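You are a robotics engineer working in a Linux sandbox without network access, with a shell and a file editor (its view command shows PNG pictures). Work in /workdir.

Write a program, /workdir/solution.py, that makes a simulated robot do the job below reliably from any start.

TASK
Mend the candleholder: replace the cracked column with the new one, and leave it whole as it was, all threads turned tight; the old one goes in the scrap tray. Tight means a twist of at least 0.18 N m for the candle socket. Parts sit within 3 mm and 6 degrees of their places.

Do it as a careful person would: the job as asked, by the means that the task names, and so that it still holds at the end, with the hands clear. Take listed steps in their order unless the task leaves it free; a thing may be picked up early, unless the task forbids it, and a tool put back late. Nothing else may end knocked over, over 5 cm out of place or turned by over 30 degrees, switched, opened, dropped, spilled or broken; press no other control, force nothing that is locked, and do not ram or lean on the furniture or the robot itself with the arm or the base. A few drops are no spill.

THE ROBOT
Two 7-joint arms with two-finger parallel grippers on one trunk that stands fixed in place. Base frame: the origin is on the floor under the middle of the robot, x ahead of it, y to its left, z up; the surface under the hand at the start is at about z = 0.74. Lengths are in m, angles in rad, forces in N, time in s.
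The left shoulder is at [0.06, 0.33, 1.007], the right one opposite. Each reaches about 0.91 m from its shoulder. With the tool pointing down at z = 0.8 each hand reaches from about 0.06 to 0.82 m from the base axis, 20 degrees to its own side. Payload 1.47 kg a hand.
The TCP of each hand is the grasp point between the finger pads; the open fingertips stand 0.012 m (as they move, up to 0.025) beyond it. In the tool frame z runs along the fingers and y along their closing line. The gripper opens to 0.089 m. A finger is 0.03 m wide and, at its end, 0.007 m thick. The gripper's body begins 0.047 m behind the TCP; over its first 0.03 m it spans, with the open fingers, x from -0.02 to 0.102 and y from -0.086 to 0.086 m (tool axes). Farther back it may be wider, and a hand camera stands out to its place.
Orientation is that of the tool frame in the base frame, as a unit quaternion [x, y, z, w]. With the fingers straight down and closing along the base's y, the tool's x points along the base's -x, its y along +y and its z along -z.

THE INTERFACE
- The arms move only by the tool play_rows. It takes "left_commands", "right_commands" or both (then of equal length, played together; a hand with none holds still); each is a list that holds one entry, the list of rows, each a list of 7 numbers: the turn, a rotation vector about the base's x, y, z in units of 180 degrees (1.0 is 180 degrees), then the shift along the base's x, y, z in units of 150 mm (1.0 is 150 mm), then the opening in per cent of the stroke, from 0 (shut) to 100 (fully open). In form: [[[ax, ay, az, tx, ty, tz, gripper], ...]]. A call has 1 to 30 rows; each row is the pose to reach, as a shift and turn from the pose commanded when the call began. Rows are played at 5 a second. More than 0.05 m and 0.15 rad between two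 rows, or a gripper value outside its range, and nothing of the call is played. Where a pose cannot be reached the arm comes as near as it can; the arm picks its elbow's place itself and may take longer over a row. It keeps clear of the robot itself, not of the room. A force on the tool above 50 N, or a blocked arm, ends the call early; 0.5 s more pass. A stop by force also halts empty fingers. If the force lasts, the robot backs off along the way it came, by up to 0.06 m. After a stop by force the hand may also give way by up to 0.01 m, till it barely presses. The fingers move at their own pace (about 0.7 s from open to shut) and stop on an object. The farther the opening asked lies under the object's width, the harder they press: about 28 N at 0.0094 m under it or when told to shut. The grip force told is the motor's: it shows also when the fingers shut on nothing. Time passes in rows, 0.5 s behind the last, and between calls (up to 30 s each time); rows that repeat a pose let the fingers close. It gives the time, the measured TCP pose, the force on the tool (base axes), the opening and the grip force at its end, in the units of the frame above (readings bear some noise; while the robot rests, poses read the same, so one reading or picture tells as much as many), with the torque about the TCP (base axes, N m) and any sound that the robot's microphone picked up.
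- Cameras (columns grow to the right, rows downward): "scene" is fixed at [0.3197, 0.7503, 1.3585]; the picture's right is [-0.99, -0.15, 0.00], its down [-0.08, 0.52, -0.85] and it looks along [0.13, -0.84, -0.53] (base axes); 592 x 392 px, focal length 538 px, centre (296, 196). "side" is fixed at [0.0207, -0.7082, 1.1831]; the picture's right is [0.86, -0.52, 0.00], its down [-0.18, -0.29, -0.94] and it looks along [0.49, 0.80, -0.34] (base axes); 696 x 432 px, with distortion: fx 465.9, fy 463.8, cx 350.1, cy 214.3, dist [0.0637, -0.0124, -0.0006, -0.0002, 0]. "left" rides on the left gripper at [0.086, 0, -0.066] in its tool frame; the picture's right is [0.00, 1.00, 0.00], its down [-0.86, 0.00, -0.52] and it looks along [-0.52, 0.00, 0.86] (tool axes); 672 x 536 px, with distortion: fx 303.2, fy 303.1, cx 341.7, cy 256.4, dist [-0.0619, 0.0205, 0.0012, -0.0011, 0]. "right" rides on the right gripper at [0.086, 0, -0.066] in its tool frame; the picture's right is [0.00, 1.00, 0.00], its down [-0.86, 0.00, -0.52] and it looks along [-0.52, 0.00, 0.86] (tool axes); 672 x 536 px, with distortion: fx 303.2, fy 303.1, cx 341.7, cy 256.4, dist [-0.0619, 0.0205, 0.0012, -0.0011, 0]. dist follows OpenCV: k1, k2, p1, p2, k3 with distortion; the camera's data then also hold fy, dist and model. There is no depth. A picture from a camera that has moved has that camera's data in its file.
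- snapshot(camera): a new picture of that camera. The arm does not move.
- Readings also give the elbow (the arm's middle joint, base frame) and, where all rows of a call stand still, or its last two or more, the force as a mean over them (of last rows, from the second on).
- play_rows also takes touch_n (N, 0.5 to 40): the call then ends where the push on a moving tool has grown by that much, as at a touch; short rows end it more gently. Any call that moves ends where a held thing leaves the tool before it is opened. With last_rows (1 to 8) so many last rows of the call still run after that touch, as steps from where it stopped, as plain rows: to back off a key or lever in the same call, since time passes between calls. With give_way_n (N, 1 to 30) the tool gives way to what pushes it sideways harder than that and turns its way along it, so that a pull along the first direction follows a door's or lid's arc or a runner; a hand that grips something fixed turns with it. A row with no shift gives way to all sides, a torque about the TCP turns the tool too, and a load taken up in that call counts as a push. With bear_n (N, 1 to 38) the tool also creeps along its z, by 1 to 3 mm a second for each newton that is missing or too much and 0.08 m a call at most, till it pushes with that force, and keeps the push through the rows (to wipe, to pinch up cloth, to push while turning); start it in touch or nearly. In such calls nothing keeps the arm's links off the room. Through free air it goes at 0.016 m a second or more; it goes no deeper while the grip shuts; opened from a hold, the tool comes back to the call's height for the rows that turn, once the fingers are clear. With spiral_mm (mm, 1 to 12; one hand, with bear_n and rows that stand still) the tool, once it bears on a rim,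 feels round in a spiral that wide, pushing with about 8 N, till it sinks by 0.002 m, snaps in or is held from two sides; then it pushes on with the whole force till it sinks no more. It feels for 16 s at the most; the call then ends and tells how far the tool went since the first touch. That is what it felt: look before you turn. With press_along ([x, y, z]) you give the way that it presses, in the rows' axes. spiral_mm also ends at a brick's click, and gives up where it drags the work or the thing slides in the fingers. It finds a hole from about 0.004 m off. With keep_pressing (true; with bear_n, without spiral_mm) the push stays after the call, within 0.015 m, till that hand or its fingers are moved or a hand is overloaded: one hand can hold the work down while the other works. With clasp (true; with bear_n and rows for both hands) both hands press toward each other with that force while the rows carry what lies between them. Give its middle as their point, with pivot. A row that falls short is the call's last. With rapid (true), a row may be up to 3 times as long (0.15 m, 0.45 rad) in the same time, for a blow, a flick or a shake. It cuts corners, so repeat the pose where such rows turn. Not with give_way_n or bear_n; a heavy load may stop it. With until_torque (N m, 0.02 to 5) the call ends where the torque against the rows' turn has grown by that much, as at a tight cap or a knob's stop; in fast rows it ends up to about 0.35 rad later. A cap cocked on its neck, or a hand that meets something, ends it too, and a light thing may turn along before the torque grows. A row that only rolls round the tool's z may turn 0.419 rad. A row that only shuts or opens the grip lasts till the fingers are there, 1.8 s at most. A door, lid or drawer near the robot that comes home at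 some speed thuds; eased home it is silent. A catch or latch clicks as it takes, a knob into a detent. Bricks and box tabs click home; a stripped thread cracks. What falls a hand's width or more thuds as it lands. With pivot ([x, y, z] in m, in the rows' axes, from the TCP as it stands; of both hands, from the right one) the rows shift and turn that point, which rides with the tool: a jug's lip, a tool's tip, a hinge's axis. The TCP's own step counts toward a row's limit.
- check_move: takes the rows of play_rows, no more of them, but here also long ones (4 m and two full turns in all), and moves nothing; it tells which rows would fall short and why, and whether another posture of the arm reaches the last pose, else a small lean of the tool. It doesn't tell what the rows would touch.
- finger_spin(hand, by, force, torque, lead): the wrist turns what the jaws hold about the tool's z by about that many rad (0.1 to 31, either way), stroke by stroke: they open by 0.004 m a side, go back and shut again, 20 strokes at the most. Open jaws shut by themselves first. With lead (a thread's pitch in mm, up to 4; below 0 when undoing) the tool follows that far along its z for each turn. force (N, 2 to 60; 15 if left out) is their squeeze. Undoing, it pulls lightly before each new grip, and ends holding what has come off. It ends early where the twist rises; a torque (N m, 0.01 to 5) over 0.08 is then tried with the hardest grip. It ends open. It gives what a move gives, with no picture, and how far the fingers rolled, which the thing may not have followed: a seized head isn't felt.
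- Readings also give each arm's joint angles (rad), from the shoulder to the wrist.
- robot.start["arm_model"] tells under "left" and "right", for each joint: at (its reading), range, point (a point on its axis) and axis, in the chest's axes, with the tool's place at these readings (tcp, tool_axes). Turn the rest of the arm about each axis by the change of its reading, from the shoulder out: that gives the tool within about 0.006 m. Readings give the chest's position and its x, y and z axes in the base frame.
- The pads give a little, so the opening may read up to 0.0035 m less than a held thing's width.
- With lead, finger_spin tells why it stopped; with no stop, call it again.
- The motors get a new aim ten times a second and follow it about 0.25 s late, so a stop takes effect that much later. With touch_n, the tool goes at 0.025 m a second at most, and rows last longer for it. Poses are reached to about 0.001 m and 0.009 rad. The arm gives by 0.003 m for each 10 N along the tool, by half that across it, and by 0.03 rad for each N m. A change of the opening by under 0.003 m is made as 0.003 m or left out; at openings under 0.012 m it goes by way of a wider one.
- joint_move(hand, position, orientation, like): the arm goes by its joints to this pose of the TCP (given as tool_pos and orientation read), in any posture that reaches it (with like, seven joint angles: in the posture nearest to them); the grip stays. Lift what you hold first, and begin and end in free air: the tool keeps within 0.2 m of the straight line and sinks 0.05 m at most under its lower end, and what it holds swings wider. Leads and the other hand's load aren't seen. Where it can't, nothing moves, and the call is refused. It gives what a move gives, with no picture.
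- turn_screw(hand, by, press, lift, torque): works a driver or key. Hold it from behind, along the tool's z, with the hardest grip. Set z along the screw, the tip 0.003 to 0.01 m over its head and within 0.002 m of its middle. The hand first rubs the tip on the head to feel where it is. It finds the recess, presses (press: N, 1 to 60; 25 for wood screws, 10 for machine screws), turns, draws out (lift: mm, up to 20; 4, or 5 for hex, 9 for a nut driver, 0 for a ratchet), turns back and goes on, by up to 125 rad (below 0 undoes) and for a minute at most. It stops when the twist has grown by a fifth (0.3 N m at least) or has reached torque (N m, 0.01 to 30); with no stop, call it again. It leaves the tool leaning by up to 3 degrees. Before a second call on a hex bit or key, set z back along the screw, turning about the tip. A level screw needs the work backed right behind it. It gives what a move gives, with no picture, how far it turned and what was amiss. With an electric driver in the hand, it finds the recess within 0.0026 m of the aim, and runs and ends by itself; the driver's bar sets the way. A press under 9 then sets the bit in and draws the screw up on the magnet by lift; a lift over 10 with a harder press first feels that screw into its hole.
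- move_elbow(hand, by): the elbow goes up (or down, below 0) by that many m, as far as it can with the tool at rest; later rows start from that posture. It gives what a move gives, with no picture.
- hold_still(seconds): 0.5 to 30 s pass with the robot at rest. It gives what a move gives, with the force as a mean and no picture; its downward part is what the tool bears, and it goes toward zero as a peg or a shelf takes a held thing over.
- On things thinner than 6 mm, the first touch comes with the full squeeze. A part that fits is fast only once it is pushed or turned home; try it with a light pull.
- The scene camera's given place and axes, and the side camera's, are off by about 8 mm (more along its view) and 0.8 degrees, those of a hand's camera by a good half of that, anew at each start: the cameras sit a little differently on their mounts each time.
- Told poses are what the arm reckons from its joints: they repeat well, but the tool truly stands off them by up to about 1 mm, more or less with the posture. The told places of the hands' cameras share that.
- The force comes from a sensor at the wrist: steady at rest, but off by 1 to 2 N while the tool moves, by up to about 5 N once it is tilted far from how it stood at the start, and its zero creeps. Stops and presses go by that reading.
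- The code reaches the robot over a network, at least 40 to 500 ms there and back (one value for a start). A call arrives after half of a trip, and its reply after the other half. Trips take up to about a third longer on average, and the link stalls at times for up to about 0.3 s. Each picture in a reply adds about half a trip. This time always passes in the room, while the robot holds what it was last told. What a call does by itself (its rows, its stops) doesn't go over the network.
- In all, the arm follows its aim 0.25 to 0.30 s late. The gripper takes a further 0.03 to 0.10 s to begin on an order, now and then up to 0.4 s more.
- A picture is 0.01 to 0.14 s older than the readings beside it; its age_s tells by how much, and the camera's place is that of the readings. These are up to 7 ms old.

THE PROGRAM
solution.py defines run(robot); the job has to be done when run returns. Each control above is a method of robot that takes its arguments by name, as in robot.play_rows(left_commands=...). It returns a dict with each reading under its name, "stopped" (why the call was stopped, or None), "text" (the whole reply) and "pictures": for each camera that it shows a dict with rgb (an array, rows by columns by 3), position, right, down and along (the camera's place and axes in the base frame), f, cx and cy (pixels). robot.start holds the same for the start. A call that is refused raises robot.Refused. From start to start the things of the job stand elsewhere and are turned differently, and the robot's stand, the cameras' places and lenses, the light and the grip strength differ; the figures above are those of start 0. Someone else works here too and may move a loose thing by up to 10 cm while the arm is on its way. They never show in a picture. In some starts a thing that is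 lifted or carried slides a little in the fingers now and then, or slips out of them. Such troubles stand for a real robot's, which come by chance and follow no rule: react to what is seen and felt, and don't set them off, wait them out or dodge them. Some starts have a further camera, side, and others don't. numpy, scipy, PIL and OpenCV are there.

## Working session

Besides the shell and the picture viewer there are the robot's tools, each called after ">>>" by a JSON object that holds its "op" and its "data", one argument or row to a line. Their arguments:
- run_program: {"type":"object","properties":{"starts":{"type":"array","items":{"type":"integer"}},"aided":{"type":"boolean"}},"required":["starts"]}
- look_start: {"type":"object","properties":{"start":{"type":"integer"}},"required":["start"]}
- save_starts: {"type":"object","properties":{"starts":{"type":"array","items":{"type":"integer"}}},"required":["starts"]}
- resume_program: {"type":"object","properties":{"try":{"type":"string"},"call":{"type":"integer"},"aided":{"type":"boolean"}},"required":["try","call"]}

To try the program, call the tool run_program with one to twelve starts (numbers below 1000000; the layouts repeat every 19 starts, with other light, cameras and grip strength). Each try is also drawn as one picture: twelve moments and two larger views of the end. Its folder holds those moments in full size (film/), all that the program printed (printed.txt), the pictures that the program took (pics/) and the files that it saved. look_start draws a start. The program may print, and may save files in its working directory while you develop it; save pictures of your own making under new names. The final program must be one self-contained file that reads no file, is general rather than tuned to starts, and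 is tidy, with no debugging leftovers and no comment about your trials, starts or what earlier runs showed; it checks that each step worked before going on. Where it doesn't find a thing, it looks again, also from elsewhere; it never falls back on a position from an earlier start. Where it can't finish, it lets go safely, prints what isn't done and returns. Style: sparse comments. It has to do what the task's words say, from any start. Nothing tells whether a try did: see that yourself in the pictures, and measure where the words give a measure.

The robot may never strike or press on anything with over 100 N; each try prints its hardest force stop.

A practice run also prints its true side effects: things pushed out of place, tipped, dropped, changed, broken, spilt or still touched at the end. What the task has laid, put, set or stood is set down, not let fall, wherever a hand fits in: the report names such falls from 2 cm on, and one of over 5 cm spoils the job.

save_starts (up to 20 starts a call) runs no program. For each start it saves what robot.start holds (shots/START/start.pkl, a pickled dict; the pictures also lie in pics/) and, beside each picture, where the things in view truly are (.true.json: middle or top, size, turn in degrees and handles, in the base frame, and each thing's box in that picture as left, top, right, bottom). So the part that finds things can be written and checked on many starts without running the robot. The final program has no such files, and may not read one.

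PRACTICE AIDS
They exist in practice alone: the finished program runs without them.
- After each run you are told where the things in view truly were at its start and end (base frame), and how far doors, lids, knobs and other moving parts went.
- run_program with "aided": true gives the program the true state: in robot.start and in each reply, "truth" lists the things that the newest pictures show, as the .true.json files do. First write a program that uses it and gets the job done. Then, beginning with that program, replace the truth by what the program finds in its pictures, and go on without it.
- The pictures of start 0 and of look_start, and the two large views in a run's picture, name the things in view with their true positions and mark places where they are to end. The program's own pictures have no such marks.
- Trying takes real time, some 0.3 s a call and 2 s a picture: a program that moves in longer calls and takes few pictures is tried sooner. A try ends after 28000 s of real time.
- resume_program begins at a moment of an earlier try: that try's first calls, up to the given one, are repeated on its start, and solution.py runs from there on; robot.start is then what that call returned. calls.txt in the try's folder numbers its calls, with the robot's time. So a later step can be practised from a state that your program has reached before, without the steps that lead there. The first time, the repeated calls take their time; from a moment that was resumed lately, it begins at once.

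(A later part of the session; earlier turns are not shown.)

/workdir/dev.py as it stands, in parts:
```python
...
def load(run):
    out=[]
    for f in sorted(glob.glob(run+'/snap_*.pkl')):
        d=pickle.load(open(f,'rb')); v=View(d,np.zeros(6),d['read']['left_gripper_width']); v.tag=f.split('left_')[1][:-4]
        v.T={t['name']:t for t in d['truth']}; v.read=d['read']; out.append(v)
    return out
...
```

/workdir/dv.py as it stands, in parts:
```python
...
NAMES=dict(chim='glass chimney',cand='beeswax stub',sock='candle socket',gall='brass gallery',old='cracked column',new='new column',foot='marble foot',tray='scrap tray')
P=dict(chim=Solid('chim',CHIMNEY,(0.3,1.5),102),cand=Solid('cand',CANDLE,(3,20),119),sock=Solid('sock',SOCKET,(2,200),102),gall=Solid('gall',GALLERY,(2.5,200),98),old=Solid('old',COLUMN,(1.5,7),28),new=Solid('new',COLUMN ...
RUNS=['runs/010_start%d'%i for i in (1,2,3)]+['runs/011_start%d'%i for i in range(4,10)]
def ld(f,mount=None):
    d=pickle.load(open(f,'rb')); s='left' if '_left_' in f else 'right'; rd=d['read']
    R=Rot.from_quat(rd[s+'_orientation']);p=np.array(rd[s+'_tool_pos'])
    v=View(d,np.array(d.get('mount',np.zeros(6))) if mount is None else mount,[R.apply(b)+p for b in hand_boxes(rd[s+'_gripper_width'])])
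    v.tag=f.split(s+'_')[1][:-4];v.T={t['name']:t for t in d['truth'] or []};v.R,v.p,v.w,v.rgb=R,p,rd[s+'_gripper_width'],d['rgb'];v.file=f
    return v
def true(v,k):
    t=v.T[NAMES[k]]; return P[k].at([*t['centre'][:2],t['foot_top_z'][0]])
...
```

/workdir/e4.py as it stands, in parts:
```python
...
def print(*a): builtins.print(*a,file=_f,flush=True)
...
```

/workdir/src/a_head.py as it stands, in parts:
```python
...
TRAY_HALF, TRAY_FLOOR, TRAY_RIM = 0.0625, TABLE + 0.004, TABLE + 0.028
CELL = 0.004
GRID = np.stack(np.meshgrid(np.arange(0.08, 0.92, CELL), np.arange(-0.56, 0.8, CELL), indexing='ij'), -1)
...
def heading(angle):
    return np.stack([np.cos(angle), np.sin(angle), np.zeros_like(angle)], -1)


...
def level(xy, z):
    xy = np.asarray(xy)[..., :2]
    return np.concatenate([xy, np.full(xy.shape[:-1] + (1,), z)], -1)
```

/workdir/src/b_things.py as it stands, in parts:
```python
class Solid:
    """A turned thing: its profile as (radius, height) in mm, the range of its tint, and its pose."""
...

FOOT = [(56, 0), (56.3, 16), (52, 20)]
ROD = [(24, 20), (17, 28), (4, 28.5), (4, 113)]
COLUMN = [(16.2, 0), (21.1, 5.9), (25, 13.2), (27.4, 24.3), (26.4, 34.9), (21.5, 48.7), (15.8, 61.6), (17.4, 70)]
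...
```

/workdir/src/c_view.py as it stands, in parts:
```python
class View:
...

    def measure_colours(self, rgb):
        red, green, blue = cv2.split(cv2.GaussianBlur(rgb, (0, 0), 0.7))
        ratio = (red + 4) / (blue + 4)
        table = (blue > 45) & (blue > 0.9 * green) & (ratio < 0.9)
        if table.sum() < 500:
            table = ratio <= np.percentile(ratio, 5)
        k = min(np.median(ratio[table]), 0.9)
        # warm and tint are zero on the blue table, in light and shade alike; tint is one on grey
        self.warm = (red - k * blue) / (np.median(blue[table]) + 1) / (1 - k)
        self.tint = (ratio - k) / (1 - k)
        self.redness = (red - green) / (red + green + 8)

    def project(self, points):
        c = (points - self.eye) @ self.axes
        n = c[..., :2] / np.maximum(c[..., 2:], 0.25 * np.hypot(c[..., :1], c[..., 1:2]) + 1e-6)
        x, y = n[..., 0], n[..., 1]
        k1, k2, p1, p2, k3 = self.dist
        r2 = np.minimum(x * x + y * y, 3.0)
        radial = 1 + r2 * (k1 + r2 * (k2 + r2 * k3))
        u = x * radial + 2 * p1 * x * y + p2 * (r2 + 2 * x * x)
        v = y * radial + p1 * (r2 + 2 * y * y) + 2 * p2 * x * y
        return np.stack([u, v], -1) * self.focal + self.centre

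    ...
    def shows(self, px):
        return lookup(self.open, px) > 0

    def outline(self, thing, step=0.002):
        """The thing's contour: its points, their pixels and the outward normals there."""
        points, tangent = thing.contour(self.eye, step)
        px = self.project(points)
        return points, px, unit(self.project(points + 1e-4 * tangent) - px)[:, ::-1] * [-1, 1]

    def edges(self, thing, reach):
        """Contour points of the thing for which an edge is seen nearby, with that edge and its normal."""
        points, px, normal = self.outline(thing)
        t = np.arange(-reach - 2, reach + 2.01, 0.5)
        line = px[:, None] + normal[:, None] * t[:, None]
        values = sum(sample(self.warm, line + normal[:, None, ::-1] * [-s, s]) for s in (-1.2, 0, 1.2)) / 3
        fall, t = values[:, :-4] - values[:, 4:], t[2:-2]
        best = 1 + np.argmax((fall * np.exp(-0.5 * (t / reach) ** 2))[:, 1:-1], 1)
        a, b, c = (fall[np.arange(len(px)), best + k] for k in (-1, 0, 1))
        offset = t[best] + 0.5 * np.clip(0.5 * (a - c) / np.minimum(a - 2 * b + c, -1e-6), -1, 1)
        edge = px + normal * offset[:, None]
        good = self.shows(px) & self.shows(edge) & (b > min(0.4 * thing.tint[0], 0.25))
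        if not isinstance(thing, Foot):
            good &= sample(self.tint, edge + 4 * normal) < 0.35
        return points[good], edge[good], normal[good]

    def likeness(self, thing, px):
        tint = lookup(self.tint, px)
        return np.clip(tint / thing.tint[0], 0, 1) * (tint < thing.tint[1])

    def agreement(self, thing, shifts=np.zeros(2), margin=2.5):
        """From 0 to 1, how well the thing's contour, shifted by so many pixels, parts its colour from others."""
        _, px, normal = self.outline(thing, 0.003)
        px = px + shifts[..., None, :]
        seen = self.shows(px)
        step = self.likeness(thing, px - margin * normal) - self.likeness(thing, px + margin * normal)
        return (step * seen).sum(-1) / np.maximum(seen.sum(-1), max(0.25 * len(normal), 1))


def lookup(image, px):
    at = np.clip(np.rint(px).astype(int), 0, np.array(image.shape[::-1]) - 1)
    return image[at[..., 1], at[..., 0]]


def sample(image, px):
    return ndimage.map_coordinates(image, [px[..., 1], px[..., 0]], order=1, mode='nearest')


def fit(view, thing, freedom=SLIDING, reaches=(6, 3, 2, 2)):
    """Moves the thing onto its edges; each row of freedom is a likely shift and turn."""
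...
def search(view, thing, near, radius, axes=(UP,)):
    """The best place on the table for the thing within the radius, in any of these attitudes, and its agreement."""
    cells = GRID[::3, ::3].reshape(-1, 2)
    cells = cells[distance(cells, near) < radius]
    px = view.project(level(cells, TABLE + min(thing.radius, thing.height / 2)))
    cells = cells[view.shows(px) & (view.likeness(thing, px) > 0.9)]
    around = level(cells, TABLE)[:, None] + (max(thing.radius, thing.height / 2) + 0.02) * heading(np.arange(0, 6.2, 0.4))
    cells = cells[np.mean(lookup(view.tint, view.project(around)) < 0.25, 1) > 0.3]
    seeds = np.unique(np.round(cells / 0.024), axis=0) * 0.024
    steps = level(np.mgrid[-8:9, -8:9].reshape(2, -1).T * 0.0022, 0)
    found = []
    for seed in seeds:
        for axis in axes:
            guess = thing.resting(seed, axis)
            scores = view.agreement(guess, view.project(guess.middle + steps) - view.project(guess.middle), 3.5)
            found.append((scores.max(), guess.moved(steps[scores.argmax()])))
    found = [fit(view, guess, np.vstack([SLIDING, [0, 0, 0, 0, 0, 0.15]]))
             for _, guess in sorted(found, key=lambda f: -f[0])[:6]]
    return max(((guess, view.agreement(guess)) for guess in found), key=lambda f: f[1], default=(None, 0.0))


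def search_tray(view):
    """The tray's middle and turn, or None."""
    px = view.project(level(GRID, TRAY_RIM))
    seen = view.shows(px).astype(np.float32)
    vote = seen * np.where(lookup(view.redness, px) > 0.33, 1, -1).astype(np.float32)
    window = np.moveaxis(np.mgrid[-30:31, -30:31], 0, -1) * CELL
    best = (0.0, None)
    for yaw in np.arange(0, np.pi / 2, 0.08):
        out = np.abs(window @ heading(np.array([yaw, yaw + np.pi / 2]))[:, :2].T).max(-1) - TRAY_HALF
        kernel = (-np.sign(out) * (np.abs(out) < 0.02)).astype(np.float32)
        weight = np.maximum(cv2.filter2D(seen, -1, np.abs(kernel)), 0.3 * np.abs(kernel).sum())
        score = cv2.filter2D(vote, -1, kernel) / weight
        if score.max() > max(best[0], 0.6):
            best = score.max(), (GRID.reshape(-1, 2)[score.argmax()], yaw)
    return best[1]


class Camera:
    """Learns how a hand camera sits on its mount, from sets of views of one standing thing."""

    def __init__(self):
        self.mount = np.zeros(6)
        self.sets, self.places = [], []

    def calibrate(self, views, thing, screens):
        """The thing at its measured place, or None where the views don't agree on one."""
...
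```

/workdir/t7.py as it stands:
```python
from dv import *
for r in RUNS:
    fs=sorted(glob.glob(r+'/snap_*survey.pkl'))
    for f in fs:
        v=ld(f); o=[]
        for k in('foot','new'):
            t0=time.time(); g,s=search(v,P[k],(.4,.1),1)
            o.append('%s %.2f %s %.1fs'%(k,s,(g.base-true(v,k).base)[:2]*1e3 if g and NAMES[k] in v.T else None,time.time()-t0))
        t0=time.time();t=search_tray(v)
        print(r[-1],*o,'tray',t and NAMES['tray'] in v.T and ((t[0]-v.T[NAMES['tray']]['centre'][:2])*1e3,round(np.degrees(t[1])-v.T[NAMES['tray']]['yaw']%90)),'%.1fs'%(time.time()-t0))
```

```bash
cd /workdir && python - <<'E'
s=open('src/c_view.py').read()
a=s.index('    def agreement');b=s.index('def lookup')
s=s[:a]+'''    def agreement(self, thing, least=0.7, shifts=np.zeros(2), margin=2.5):
        """The share of the contour, shifted by so many pixels, with the thing's colour within and table without."""
        _, px, normal = self.outline(thing, 0.003)
        px = px + shifts[..., None, :]
        seen = self.shows(px)
        beyond = np.clip(lookup(self.tint, px + margin * normal) / min(thing.tint[0], 1), 0, 1)
        step = self.likeness(thing, px - margin * normal) * (1 - beyond)
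        return (step * seen).sum(-1) / np.maximum(seen.sum(-1), max(least * len(normal), 1))


'''+s[b:]
s=s.replace("view.agreement(guess, view.project(guess.middle + steps) - view.project(guess.middle), 3.5)","view.agreement(guess, 0.7, view.project(guess.middle + steps) - view.project(guess.middle), 3.5)")
a=s.index('def search_tray');b=s.index('class Camera')
s=s[:a]+'''def search_tray(view):
    """The tray's middle and turn, or None."""
    px = view.project(level(GRID, TRAY_RIM))
    seen = view.shows(px).astype(np.float32)
    red = seen * (lookup(view.redness, px) > 0.33)
    window = np.moveaxis(np.mgrid[-30:31, -30:31], 0, -1) * CELL

    def share(votes, band):
        band = band.astype(np.float32)
        return cv2.filter2D(votes, -1, band) / np.maximum(cv2.filter2D(seen, -1, band), 0.3 * band.sum())

    best = (0.75, None)
    for yaw in np.arange(0, np.pi / 2, 0.08):
        out = np.abs(window @ heading(np.array([yaw, yaw + np.pi / 2]))[:, :2].T).max(-1) - TRAY_HALF
        score = share(red, (out < 0) & (out > -0.02)) * share(seen - red, (out > 0) & (out < 0.02))
        if score.max() > best[0]:
            best = score.max(), (GRID.reshape(-1, 2)[score.argmax()], yaw)
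    return best[1]


'''+s[b:]
open('src/c_view.py','w').write(s)
s=open('src/b_things.py').read()
s=s.replace('''FOOT = [''','''def envelope(name, things):
    """One solid round things that stand on the same axis."""
    heights = np.arange(0, max(thing.seat + thing.height for thing in things) - TABLE + 1e-6, 0.002)
    radii = np.max([np.interp(heights + TABLE - thing.seat, *thing.profile.T[::-1], 0, 0) for thing in things], 0)
    profile = cv2.approxPolyDP((1000 * np.column_stack([radii, heights])).astype(np.float32), 0.8, False)
    return Solid(name, profile[:, 0].astype(float), (0.35, 200))


FOOT = [''').replace("ROD = [(24, 20), (17, 28), (4, 28.5), (4, 113)]","ROD = [(24, 0), (17, 8), (4, 8.5), (4, 93)]")
open('src/b_things.py','w').write(s)
E
cat >> dv.py <<'E'
P['rod']=Solid('rod',ROD,None,20)
P['hold']=envelope('hold',[P[k] for k in('foot','rod','old','gall','sock','cand','chim')]);NAMES['hold']='marble foot'
E
sed -i "s/in('foot','new')/in('hold','new')/" t7.py; python t7.py; python -c "
from dv import *
print(P['hold'].profile*1e3)"
```

```text
1 hold 0.32 [472.32 646.35] 4.0s new 0.41 [442.38 865.89] 0.9s tray False 0.6s
1 hold 0.40 [3.36 1.54] 2.3s new 0.82 [ 1.76 -0.57] 0.5s tray (array([ 4., -2.]), 1) 0.5s
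2 hold 0.35 [ 7.25 -1.87] 3.7s new 0.74 [ 6.47 -1.89] 0.9s tray None 0.5s
2 hold 0.57 [ 2.14 -8.57] 3.2s new 0.78 [ 3.57 -6.44] 0.8s tray (array([ 8., -2.]), 0) 0.6s
3 hold 0.19 [ 7.52 -0.43] 4.0s new 0.88 [7.2  2.49] 0.8s tray None 0.6s
3 hold 0.36 [4.78 0.91] 3.6s new 0.62 [4.11 2.22] 0.9s tray (array([ 7., -1.]), 0) 0.5s
4 hold 0.28 [-4.19 -1.19] 3.2s new 0.64 [-0.1  -7.64] 0.6s tray False 0.5s
4 hold 0.35 [-0.77  6.1 ] 3.2s new 0.64 [ 1.05 -0.95] 0.7s tray (array([-4., -6.]), 0) 0.6s
5 hold 0.56 [-3.52 -0.56] 3.0s new 0.86 [-3.48 -0.78] 0.7s tray False 0.5s
5 hold 0.64 [-2.87  0.73] 2.7s new 0.80 [-3.25  0.33] 0.7s tray (array([ 0., -2.]), 0) 0.5s
6 hold 0.36 [ 2.74 -3.09] 3.7s new 0.88 [ 2.56 -1.33] 0.7s tray False 0.5s
6 hold 0.52 [ 0.33 -6.54] 3.1s new 0.90 [ 0.65 -5.33] 0.8s tray (array([-4., -2.]), 0) 0.5s
7 hold 0.53 [ 2.55 -1.49] 3.1s new 0.87 [ 2.89 -0.58] 0.7s tray False 0.5s
7 hold 0.79 [-1.39 -5.11] 3.5s new 0.90 [-1.45 -1.83] 0.7s tray (array([-6.,  0.]), 0) 0.6s
8 hold 0.23 [-214.76   75.  ] 4.1s new 0.46 [10.03 -4.48] 0.6s tray False 0.6s
8 hold 0.27 [-208.99 -149.71] 4.0s new 0.44 [ 6.46 -9.14] 0.5s tray (array([  2., -10.]), 0) 0.6s
9 hold 0.32 [4.19 6.92] 3.0s new 0.74 [3.32 7.84] 0.7s tray False 0.5s
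9 hold 0.56 [7.03 5.74] 3.5s new 0.79 [6.25 4.66] 0.9s tray (array([10.,  3.]), -2) 0.7s
[[ 56.     0.  ]
 [ 56.3   16.  ]
 [ 54.15  18.  ]
 [ 24.    20.  ]
 [ 17.    28.  ]
 [ 24.36  40.  ]
 [ 27.34  52.  ]
 [ 26.01  64.  ]
 [ 15.88  90.  ]
 [ 17.02  96.  ]
 [ 28.    98.  ]
 [ 30.   104.  ]
 [ 30.36 114.  ]
 [ 25.66 116.  ]
 [ 32.   146.  ]
 [ 29.8  168.  ]
 [ 25.   192.  ]
 [ 24.   222.  ]]
```

```bash
cd /workdir && cat > t8.py <<'E'
from dv import *
ims=[]
for r in (RUNS[7],RUNS[2],RUNS[0]):
    v=ld(sorted(glob.glob(r+'/snap_*survey.pkl'))[1])
    t=np.clip(v.tint*128+64,0,255).astype(np.uint8)
    a=v.rgb[:,:,::-1].copy(); b=cv2.applyColorMap(t,cv2.COLORMAP_JET)
    for k in('hold','new'):
        g,s=search(v,P[k],true(v,k).base,.04)
        for p in v.outline(g)[1][::2]: b[int(p[1]+.5),int(p[0]+.5)]=255
    ims.append(np.vstack([a[:400],b[:400]]))
cv2.imwrite('v/s.jpg',np.hstack(ims),[1,92])
E
python t8.py
```

```text
(no output)
```

View /workdir/v/s.jpg

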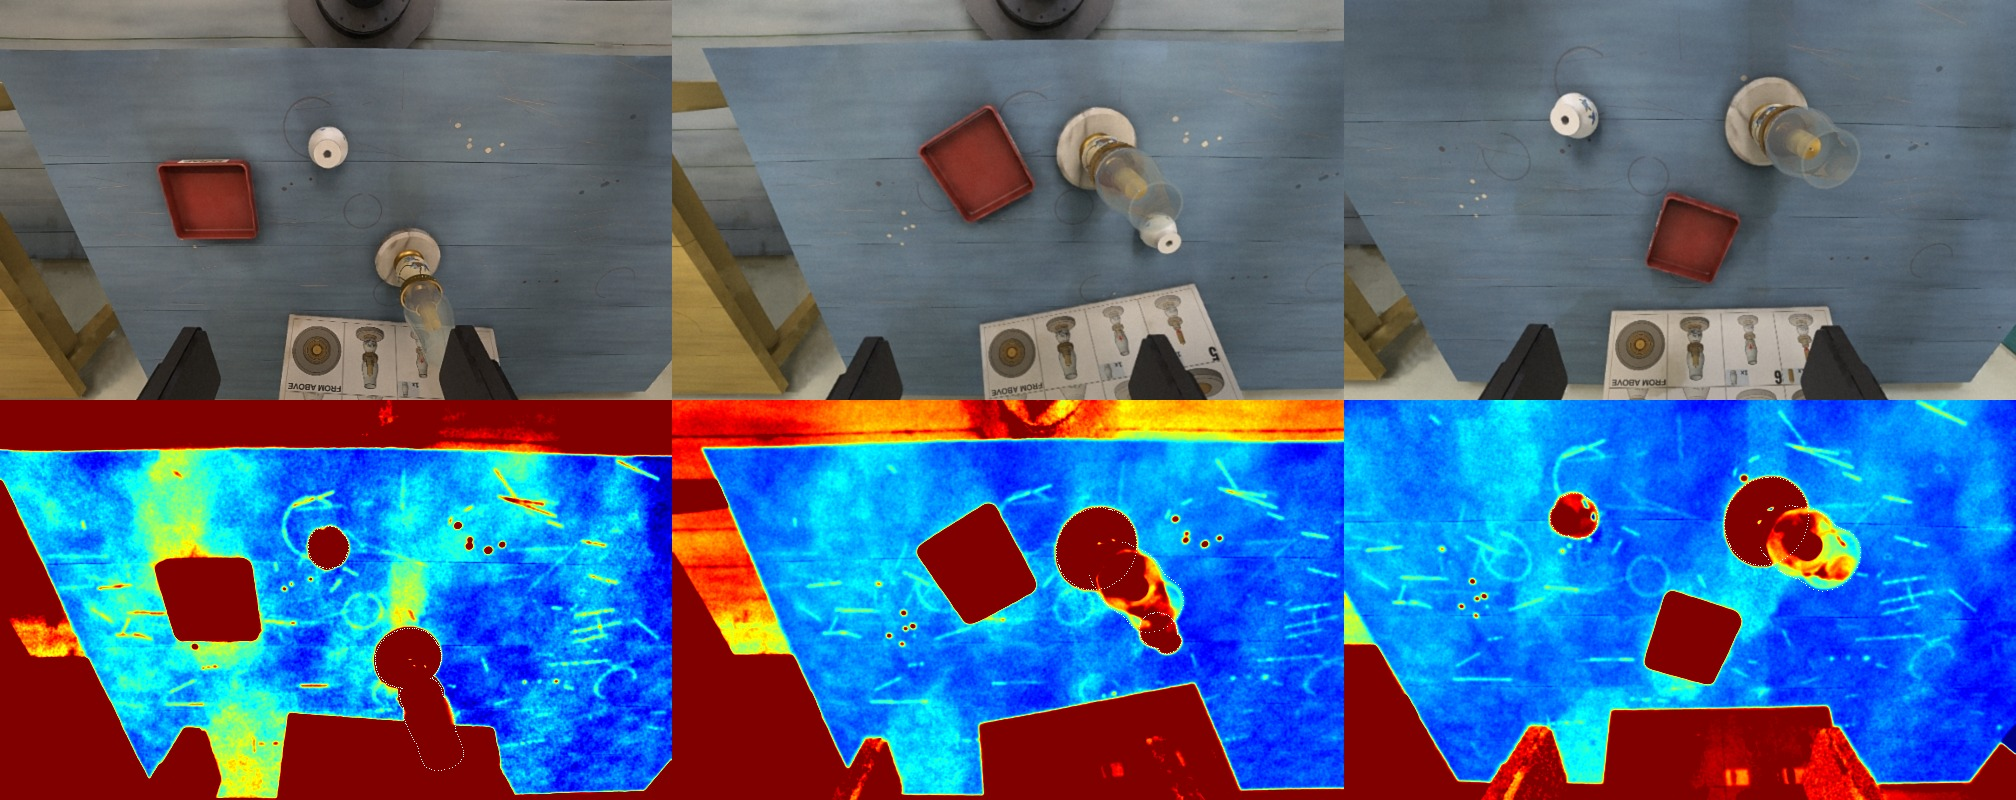

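```bash
cd /workdir && python - <<'E'
s=open('src/c_view.py').read()
a=s.index('    def measure_colours');b=s.index('    def project')
s=s[:a]+'''    def measure_colours(self, rgb):
        """Tint and warmth are zero on the blue table, in light and shade alike; warmth is linear, for edges."""
        red, green, blue = cv2.split(cv2.GaussianBlur(rgb, (0, 0), 0.7))
        ratio = np.log((red + 4) / (blue + 4))
        lit = blue > min(45, np.median(blue))
        table = np.percentile(ratio[lit], 12)
        for _ in range(4):
            plain = lit & (np.abs(ratio - table) < 0.1)
            table = np.median(ratio[plain])
        self.tint = ratio - table
        self.warmth = ((red + 4) * np.exp(-table) - blue - 4) / (np.median(blue[plain]) + 4)
        self.redness = (red - green) / (red + green + 8)
        self.k = np.exp(table)

'''+s[b:]
s=s.replace('self.warm,','self.warmth,')
open('src/c_view.py','w').write(s)
E
cat > t6.py <<'E'
from dv import *
CAL=pickle.load(open('cal.pkl','rb'))
rows={}
for r in RUNS:
    ks=[]
    for f in sorted(glob.glob(r+'/snap_*.pkl')):
        tag=f.split('left_')[1][:-4]
        if not tag.startswith(('put_','hov_','pre_')): continue
        v=ld(f,CAL[r][:6]); k=tag[4:]; ks.append(v.k)
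        if NAMES[k] not in v.T: continue
        if k=='old' and tag[:3]=='hov': k='foot'
        elif k=='old': 
            pass
        t=true(v,k)
        if t.base[2]>.8: continue
        _,px,n=v.outline(t); ok=v.shows(px)
        for d in(-6,-3,3,5,8): rows.setdefault((k,d),[]).append(np.percentile(lookup(v.tint,px+d*n)[ok],[10,50,90]))
    print(r[-1],np.round([min(ks),np.median(ks),max(ks)],2))
for k in P:
    if (k,3) in rows: print(k,*['| %d: %s..%s'%(d,np.percentile(rows[k,d],10,axis=0),np.percentile(rows[k,d],90,axis=0)) for d in(-6,-3,3,5,8)],sep='\n   ')
E
python t6.py
```

```text
1 [0.76 0.78 0.8 ]
2 [0.77 0.79 0.82]
3 [0.79 0.8  0.83]Traceback (most recent call last):
  File "/workdir/t6.py", line 17, in <module>
    for d in(-6,-3,3,5,8): rows.setdefault((k,d),[]).append(np.percentile(lookup(v.tint,px+d*n)[ok],[10,50,90]))
                                                            ~~~~~~~~~~~~~^^^^^^^^^^^^^^^^^^^^^^^^^^^^^^^^^^^^^^
    return _quantile_unchecked(
        a, q, axis, out, overwrite_input, method, keepdims, weights)
    return _ureduce(a,
                    func=_quantile_ureduce_func,
    ...<5 lines>...
                    overwrite_input=overwrite_input,
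                    method=method)
    r = func(a, **kwargs)
    result = _quantile(arr,
                       quantiles=q,
    ...<2 lines>...
                       out=out,
                       weights=wgt)
    slices_having_nans = np.isnan(arr[-1, ...])
                                  ~~~^^^^^^^^^
IndexError: index -1 is out of bounds for axis 0 with size 0
```

```bash
cd /workdir && sed -i 's/    _,px,n=v.outline(t); ok=v.shows(px)/    _,px,n=v.outline(t); ok=v.shows(px)\n        if ok.sum()<10: continue/; s/for d in(-6,-3,3,5,8)\],sep=.*/for d in(-4,3,5,8)],sep="\\n   ")/; s/for d in(-6,-3,3,5,8): rows/for d in(-4,3,5,8): rows/' t6.py && python t6.py && python -c "
from dv import *
v=ld(sorted(glob.glob(RUNS[2]+'/snap_*survey.pkl'))[1]); print(v.rgb[200,100],v.rgb[100,550],v.k)"
```

```text
1 [0.76 0.78 0.8 ]
2 [0.77 0.79 0.82]
3 [0.79 0.8  0.83]
4 [0.76 0.77 0.82]
5 [0.75 0.76 0.79]
6 [0.77 0.78 0.8 ]
7 [0.76 0.78 0.83]
8 [0.88 0.89 0.94]
9 [0.77 0.78 0.81]
chim
   | -4: [0.05 0.1  0.14]..[0.09 0.13 0.17]
   | 3: [-0.05 -0.01  0.02]..[-0.02  0.02  0.09]
   | 5: [-0.05 -0.01  0.02]..[-0.02  0.01  0.09]
   | 8: [-0.06 -0.01  0.02]..[-0.02  0.01  0.12]
cand
   | -4: [0.16 0.97 1.19]..[0.97 1.19 1.35]
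   | 3: [-0.03  0.02  0.12]..[0.01 0.12 0.56]
   | 5: [-0.04 -0.01  0.05]..[0.01 0.05 0.22]
   | 8: [-0.04 -0.02  0.04]..[-0.    0.05  0.18]
sock
   | -4: [0.31 1.05 1.54]..[0.49 1.34 1.8 ]
   | 3: [-0.03  0.02  0.1 ]..[0.02 0.09 0.54]
   | 5: [-0.04  0.    0.03]..[0.   0.03 0.13]
   | 8: [-0.04 -0.01  0.01]..[-0.01  0.02  0.13]
gall
   | -4: [0.6  1.02 1.59]..[0.75 1.49 2.17]
   | 3: [-0.04  0.04  0.19]..[0.03 0.13 0.79]
   | 5: [-0.04  0.01  0.05]..[0.01 0.06 0.19]
   | 8: [-0.06 -0.01  0.03]..[-0.01  0.03  0.08]
old
   | -4: [0.2  0.59 0.84]..[0.58 0.7  0.94]
   | 3: [-0.05  0.79  1.24]..[0.25 1.2  1.55]
   | 5: [-0.06  1.06  1.24]..[0.1  1.18 1.49]
   | 8: [-0.06  1.06  1.25]..[0.04 1.17 1.48]
new
   | -4: [0.18 0.3  0.37]..[0.28 0.34 0.41]
   | 3: [-0.05  0.    0.05]..[0.01 0.05 0.19]
   | 5: [-0.05 -0.01  0.03]..[0.   0.04 0.07]
   | 8: [-0.05 -0.02  0.03]..[-0.    0.04  0.08]
foot
   | -4: [0.38 0.44 0.56]..[0.41 0.47 0.66]
   | 3: [-0.01  0.06  0.56]..[0.03 0.14 0.65]
   | 5: [-0.02  0.03  0.56]..[0.02 0.06 0.65]
   | 8: [-0.03  0.02  0.55]..[0.01 0.05 0.65]
[114 131 144] [117 135 149] 0.805144
```

```bash
cd /workdir && python - <<'E'
s=open('src/c_view.py').read()
a=s.index('    def likeness');b=s.index('def lookup')
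s=s[:a]+'''    def agreement(self, thing, least=0.7, shifts=np.zeros(2)):
        """The share of the contour, shifted by so many pixels, with the thing's colour within and table without."""
        _, px, normal = self.outline(thing, 0.003)
        px = px + shifts[..., None, :]
        seen = self.shows(px)
        within, beyond = lookup(self.tint, px - 3 * normal), lookup(self.tint, px + 4 * normal)
        step = np.clip((within - beyond) / thing.tint[0], 0, 1) * (within < thing.tint[1]) * (beyond < PLAIN)
        return (step * seen).sum(-1) / np.maximum(seen.sum(-1), max(least * len(normal), 1))


'''+s[b:]
s=s.replace("view.project(guess.middle), 3.5)","view.project(guess.middle))")
s=s.replace("cells = cells[view.shows(px) & (view.likeness(thing, px) > 0.9)]","tint = lookup(view.tint, px)\n    cells = cells[view.shows(px) & (tint > thing.tint[0]) & (tint < thing.tint[1])]")
s=s.replace("view.project(around)) < 0.25, 1) > 0.3]","view.project(around)) < PLAIN, 1) > 0.4]")
s=s.replace("sample(self.tint, edge + 4 * normal) < 0.35","sample(self.tint, edge + 5 * normal) < min(PLAIN, 1.5 * thing.tint[0])")
s=s.replace("(b > min(0.4 * thing.tint[0], 0.25))","(b > min(0.4 * thing.tint[0], 0.07))")
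s=s.replace("        self.k = np.exp(table)\n","")
open('src/c_view.py','w').write(s)
s=open('src/a_head.py').read()
s=s.replace("CELL = 0.004","PLAIN = 0.18\nCELL = 0.004");open('src/a_head.py','w').write(s)
s=open('src/b_things.py').read()
s=s.replace("(0.35, 200))","(0.12, 4))");open('src/b_things.py','w').write(s)
s=open('dv.py').read()
for a,b in [("(0.3,1.5)","(0.06,0.3)"),("(3,20)","(.7,1.7)"),("(2,200)","(.5,4)"),("(2.5,200)","(.6,4)"),("(1.5,7)","(.45,1.1)"),("(.8,2.8)","(.2,.5)"),("(1,6)","(.3,.8)")]: s=s.replace(a,b)
open('dv.py','w').write(s)
E
python t7.py
cat > t9.py <<'E'
from dv import *
CAL=pickle.load(open('cal.pkl','rb'))
for k in('chim','cand','sock','gall','new'):
  print(k)
  for r in RUNS:
    o=[]
    for f in sorted(glob.glob(r+f'/snap_*_{k}.pkl')):
        v=ld(f,CAL[r][:6]); tag=v.tag[:-len(k)-1]
        if NAMES[k] not in v.T: continue
        t=true(v,k)
        if tag in('put','hov','at') and t.base[2]<.742 and k!='old':
            g,s=search(v,P[k],t.base,.12) if tag!='at' else (fit(v,t),0)
            if tag=='at': s=v.agreement(g,.3)
            o.append('%s %.2f %s'%(tag,s,np.round((g.base-t.base)[:2]*1e3,1) if g else None))
    print('  ',r[-1],' | '.join(o))
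E
python t9.py
```

```text
1 hold 0.68 [1.77 0.06] 2.9s new 0.56 [438.68 864.5 ] 0.7s tray False 0.6s
1 hold 0.76 [3.38 1.59] 1.8s new 0.94 [ 1.76 -0.57] 0.4s tray (array([ 4., -2.]), 1) 0.6s
2 hold 0.64 [ 7.3  -2.06] 2.7s new 0.94 [ 6.47 -1.89] 0.7s tray None 0.5s
2 hold 0.79 [ 3.61 -5.79] 2.4s new 1.00 [ 3.57 -6.45] 0.6s tray (array([ 8., -2.]), 0) 0.6s
3 hold 0.68 [ 7.49 -0.36] 3.2s new 1.00 [7.21 2.49] 0.6s tray None 0.6s
3 hold 0.74 [4.74 0.94] 2.7s new 0.71 [4.1  2.22] 0.7s tray (array([ 7., -1.]), 0) 0.6s
4 hold 0.72 [-4.21 -1.18] 2.5s new 0.76 [-0.24 -7.35] 0.6s tray False 0.6s
4 hold 0.80 [-0.84  6.12] 2.5s new 0.86 [ 1.2  -0.73] 0.5s tray (array([-4., -6.]), 0) 0.6s
5 hold 0.75 [-3.51 -0.56] 2.5s new 0.97 [-3.48 -0.78] 0.6s tray False 0.5s
5 hold 0.82 [-2.88  0.67] 2.3s new 0.92 [-3.25  0.33] 0.5s tray (array([ 0., -2.]), 0) 0.6s
6 hold 0.67 [ 2.76 -3.07] 2.8s new 0.99 [ 2.56 -1.33] 0.5s tray False 0.5s
6 hold 0.77 [ 0.28 -6.51] 2.4s new 1.00 [ 0.64 -5.33] 0.5s tray (array([-4., -2.]), 0) 0.6s
7 hold 0.82 [ 2.51 -1.48] 2.7s new 0.95 [ 2.88 -0.58] 0.6s tray False 0.6s
7 hold 0.95 [-1.33 -4.99] 3.2s new 0.95 [-1.45 -1.83] 0.6s tray (array([-6.,  0.]), 0) 0.6s
8 hold 0.67 [12.62 -4.25] 2.8s new 0.94 [10.07 -4.51] 0.6s tray False 0.5s
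8 hold 0.78 [ 8.   -7.27] 2.5s new 0.99 [ 6.45 -9.09] 0.7s tray (array([  2., -10.]), 0) 0.6s
9 hold 0.71 [4.31 7.02] 2.3s new 1.00 [3.32 7.85] 0.6s tray False 0.5s
9 hold 0.84 [7.06 5.79] 2.3s new 1.00 [6.26 4.69] 0.6s tray (array([10.,  3.]), -2) 0.6s
chim
   1 put 0.87 [0.7 0.1] | hov 0.91 [1.1 0.3] | at 0.79 [1.2 1.4]
   2 put 0.95 [-0.3 -0.8] | hov 0.97 [-0.3  1.5] | at 0.88 [-0.3 -0.1]
   3 put 0.90 [1.1 0.1] | hov 0.90 [0.6 0.2] | at 0.75 [1.1 0.6]
   4 put 0.97 [2.  0.8]
   5 put 0.94 [-0.2 -1.3] | hov 0.94 [-0.2 -0.8] | at 0.91 [-0.6  0.3]
   6 put 0.94 [ 0.4 -1.4] | hov 0.98 [-1.  -0.7] | at 0.84 [-1.  -0.7]
   7 put 0.95 [-0.3 -0.4]
   8 put 0.95 [ 0.7 -0.4] | hov 0.96 [ 0.6 -0.6] | at 0.91 [0.5 0.4]
   9 put 0.88 [-0.1  1.5] | hov 0.84 [0.  1.4] | at 0.76 [-0.1  1. ]
cand
   1 put 0.99 [ 0.5 -0.6] | hov 0.99 [ 0.6 -0.4] | at 0.94 [ 0.6 -0.6]
   2 put 0.97 [-0.1 -1.2] | hov 0.94 [-0.8 -1.4] | at 0.88 [-0.8 -1.9]
   3 put 0.98 [ 1.8 -1.4] | hov 0.97 [ 1.5 -1.7] | at 0.89 [ 1.6 -1.9]
   4 put 0.98 [ 0.6 -0.8]
   5 put 1.00 [-0.6 -0.4] | hov 1.00 [-0.8 -0.4] | at 0.96 [-0.5 -0.8]
   6 put 1.00 [ 0.1 -2.3] | hov 1.00 [-0.2 -1.3] | at 0.95 [-0.4 -2.5]
   7 put 0.76 [-0.3 -2.3]
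   8 put 0.98 [ 0.5 -1.6] | hov 0.97 [ 0.1 -1.7] | at 0.93 [ 0.4 -1.9]
   9 put 1.00 [-0.4  0.9] | hov 1.00 [-0.3  0.4] | at 0.86 [-0.4  1.9]
sock
   1 put 0.88 [0.6 0.3] | hov 0.89 [0.5 0.6] | at 0.89 [0.5 1.5]
   2 put 0.90 [0.4 0.4] | hov 0.92 [-0.4  0.3] | at 0.95 [-0.4  0.9]
   3 put 0.94 [1.1 0.9] | hov 0.94 [1.  0.9] | at 0.97 [0.8 1.7]
   4 put 0.87 [1.  0.5]
   5 put 0.88 [-0.4 -0. ] | hov 0.88 [-0.5  0.3] | at 0.89 [-0.5  1.3]
   6 put 0.90 [0.2 0.3] | hov 0.94 [ 0.2 -0.5] | at 0.96 [0.2 0. ]
   7 put 0.88 [-0.4 -0.6] | hov 0.92 [-0.6 -0.7] | at 0.93 [-0.7 -0.1]
   8 put 0.94 [0.1 0.4] | hov 0.94 [0.1 0.8] | at 0.98 [0.1 1.7]
   9 put 0.91 [-0.2  0.6] | hov 0.94 [0.  0.9] | at 0.95 [-0.3  1.1]
gall
   1 put 0.98 [0.8 0.8] | hov 0.98 [0.9 0.5] | at 0.91 [0.9 0.8]
   2 put 0.99 [-0.8 -1. ] | hov 0.99 [-0.9 -1. ] | at 0.98 [-0.9 -0.6]
   3 put 0.99 [0.7 0.3] | hov 0.99 [1.  0.6] | at 0.98 [1.2 1. ]
   4 put 0.91 [ 1.2 -0.1]
   5 put 0.96 [-0.4 -0. ] | hov 0.97 [-0.5  0.2] | at 0.92 [-0.5  0.3]
   6 put 0.98 [-0.7 -1.8] | hov 0.98 [-0.7 -1.8] | at 0.97 [-0.9 -1.3]
   7 put 0.99 [ 0.  -1.3] | hov 0.98 [-0.4 -1.4] | at 0.96 [-0.3 -1. ]
   8 put 0.96 [ 0.3 -0.2] | hov 0.96 [ 0.3 -0.3] | at 0.95 [ 0.6 -0.2]
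   9 put 0.99 [0.6 1.2] | hov 0.99 [0.4 1.4] | at 0.98 [0.5 0.9]
new
   1 hov 0.90 [0.3 0.4] | at 0.99 [0.3 0.6]
   2 hov 0.85 [-0.4 -0.7] | at 0.96 [-0.9 -1. ]
   3 hov 0.95 [1.5 0.3] | at 0.90 [1.7 0.2]
   4 
   5 hov 0.94 [-0.3  0.5] | at 0.89 [-0.4  0.5]
   6 hov 0.95 [ 0.2 -1.3] | hov 0.98 [ 0.  -1.2] | at 0.74 [-0.3 -1.4]
   7 hov 0.96 [-0.5 -0.6] | at 0.89 [-0.8 -0.8]
   8 hov 0.89 [-0.3 -0.1] | at 0.88 [-0.2 -0.4]
   9 hov 0.96 [0.1 1.5] | at 0.91 [0.4 1.1]
```

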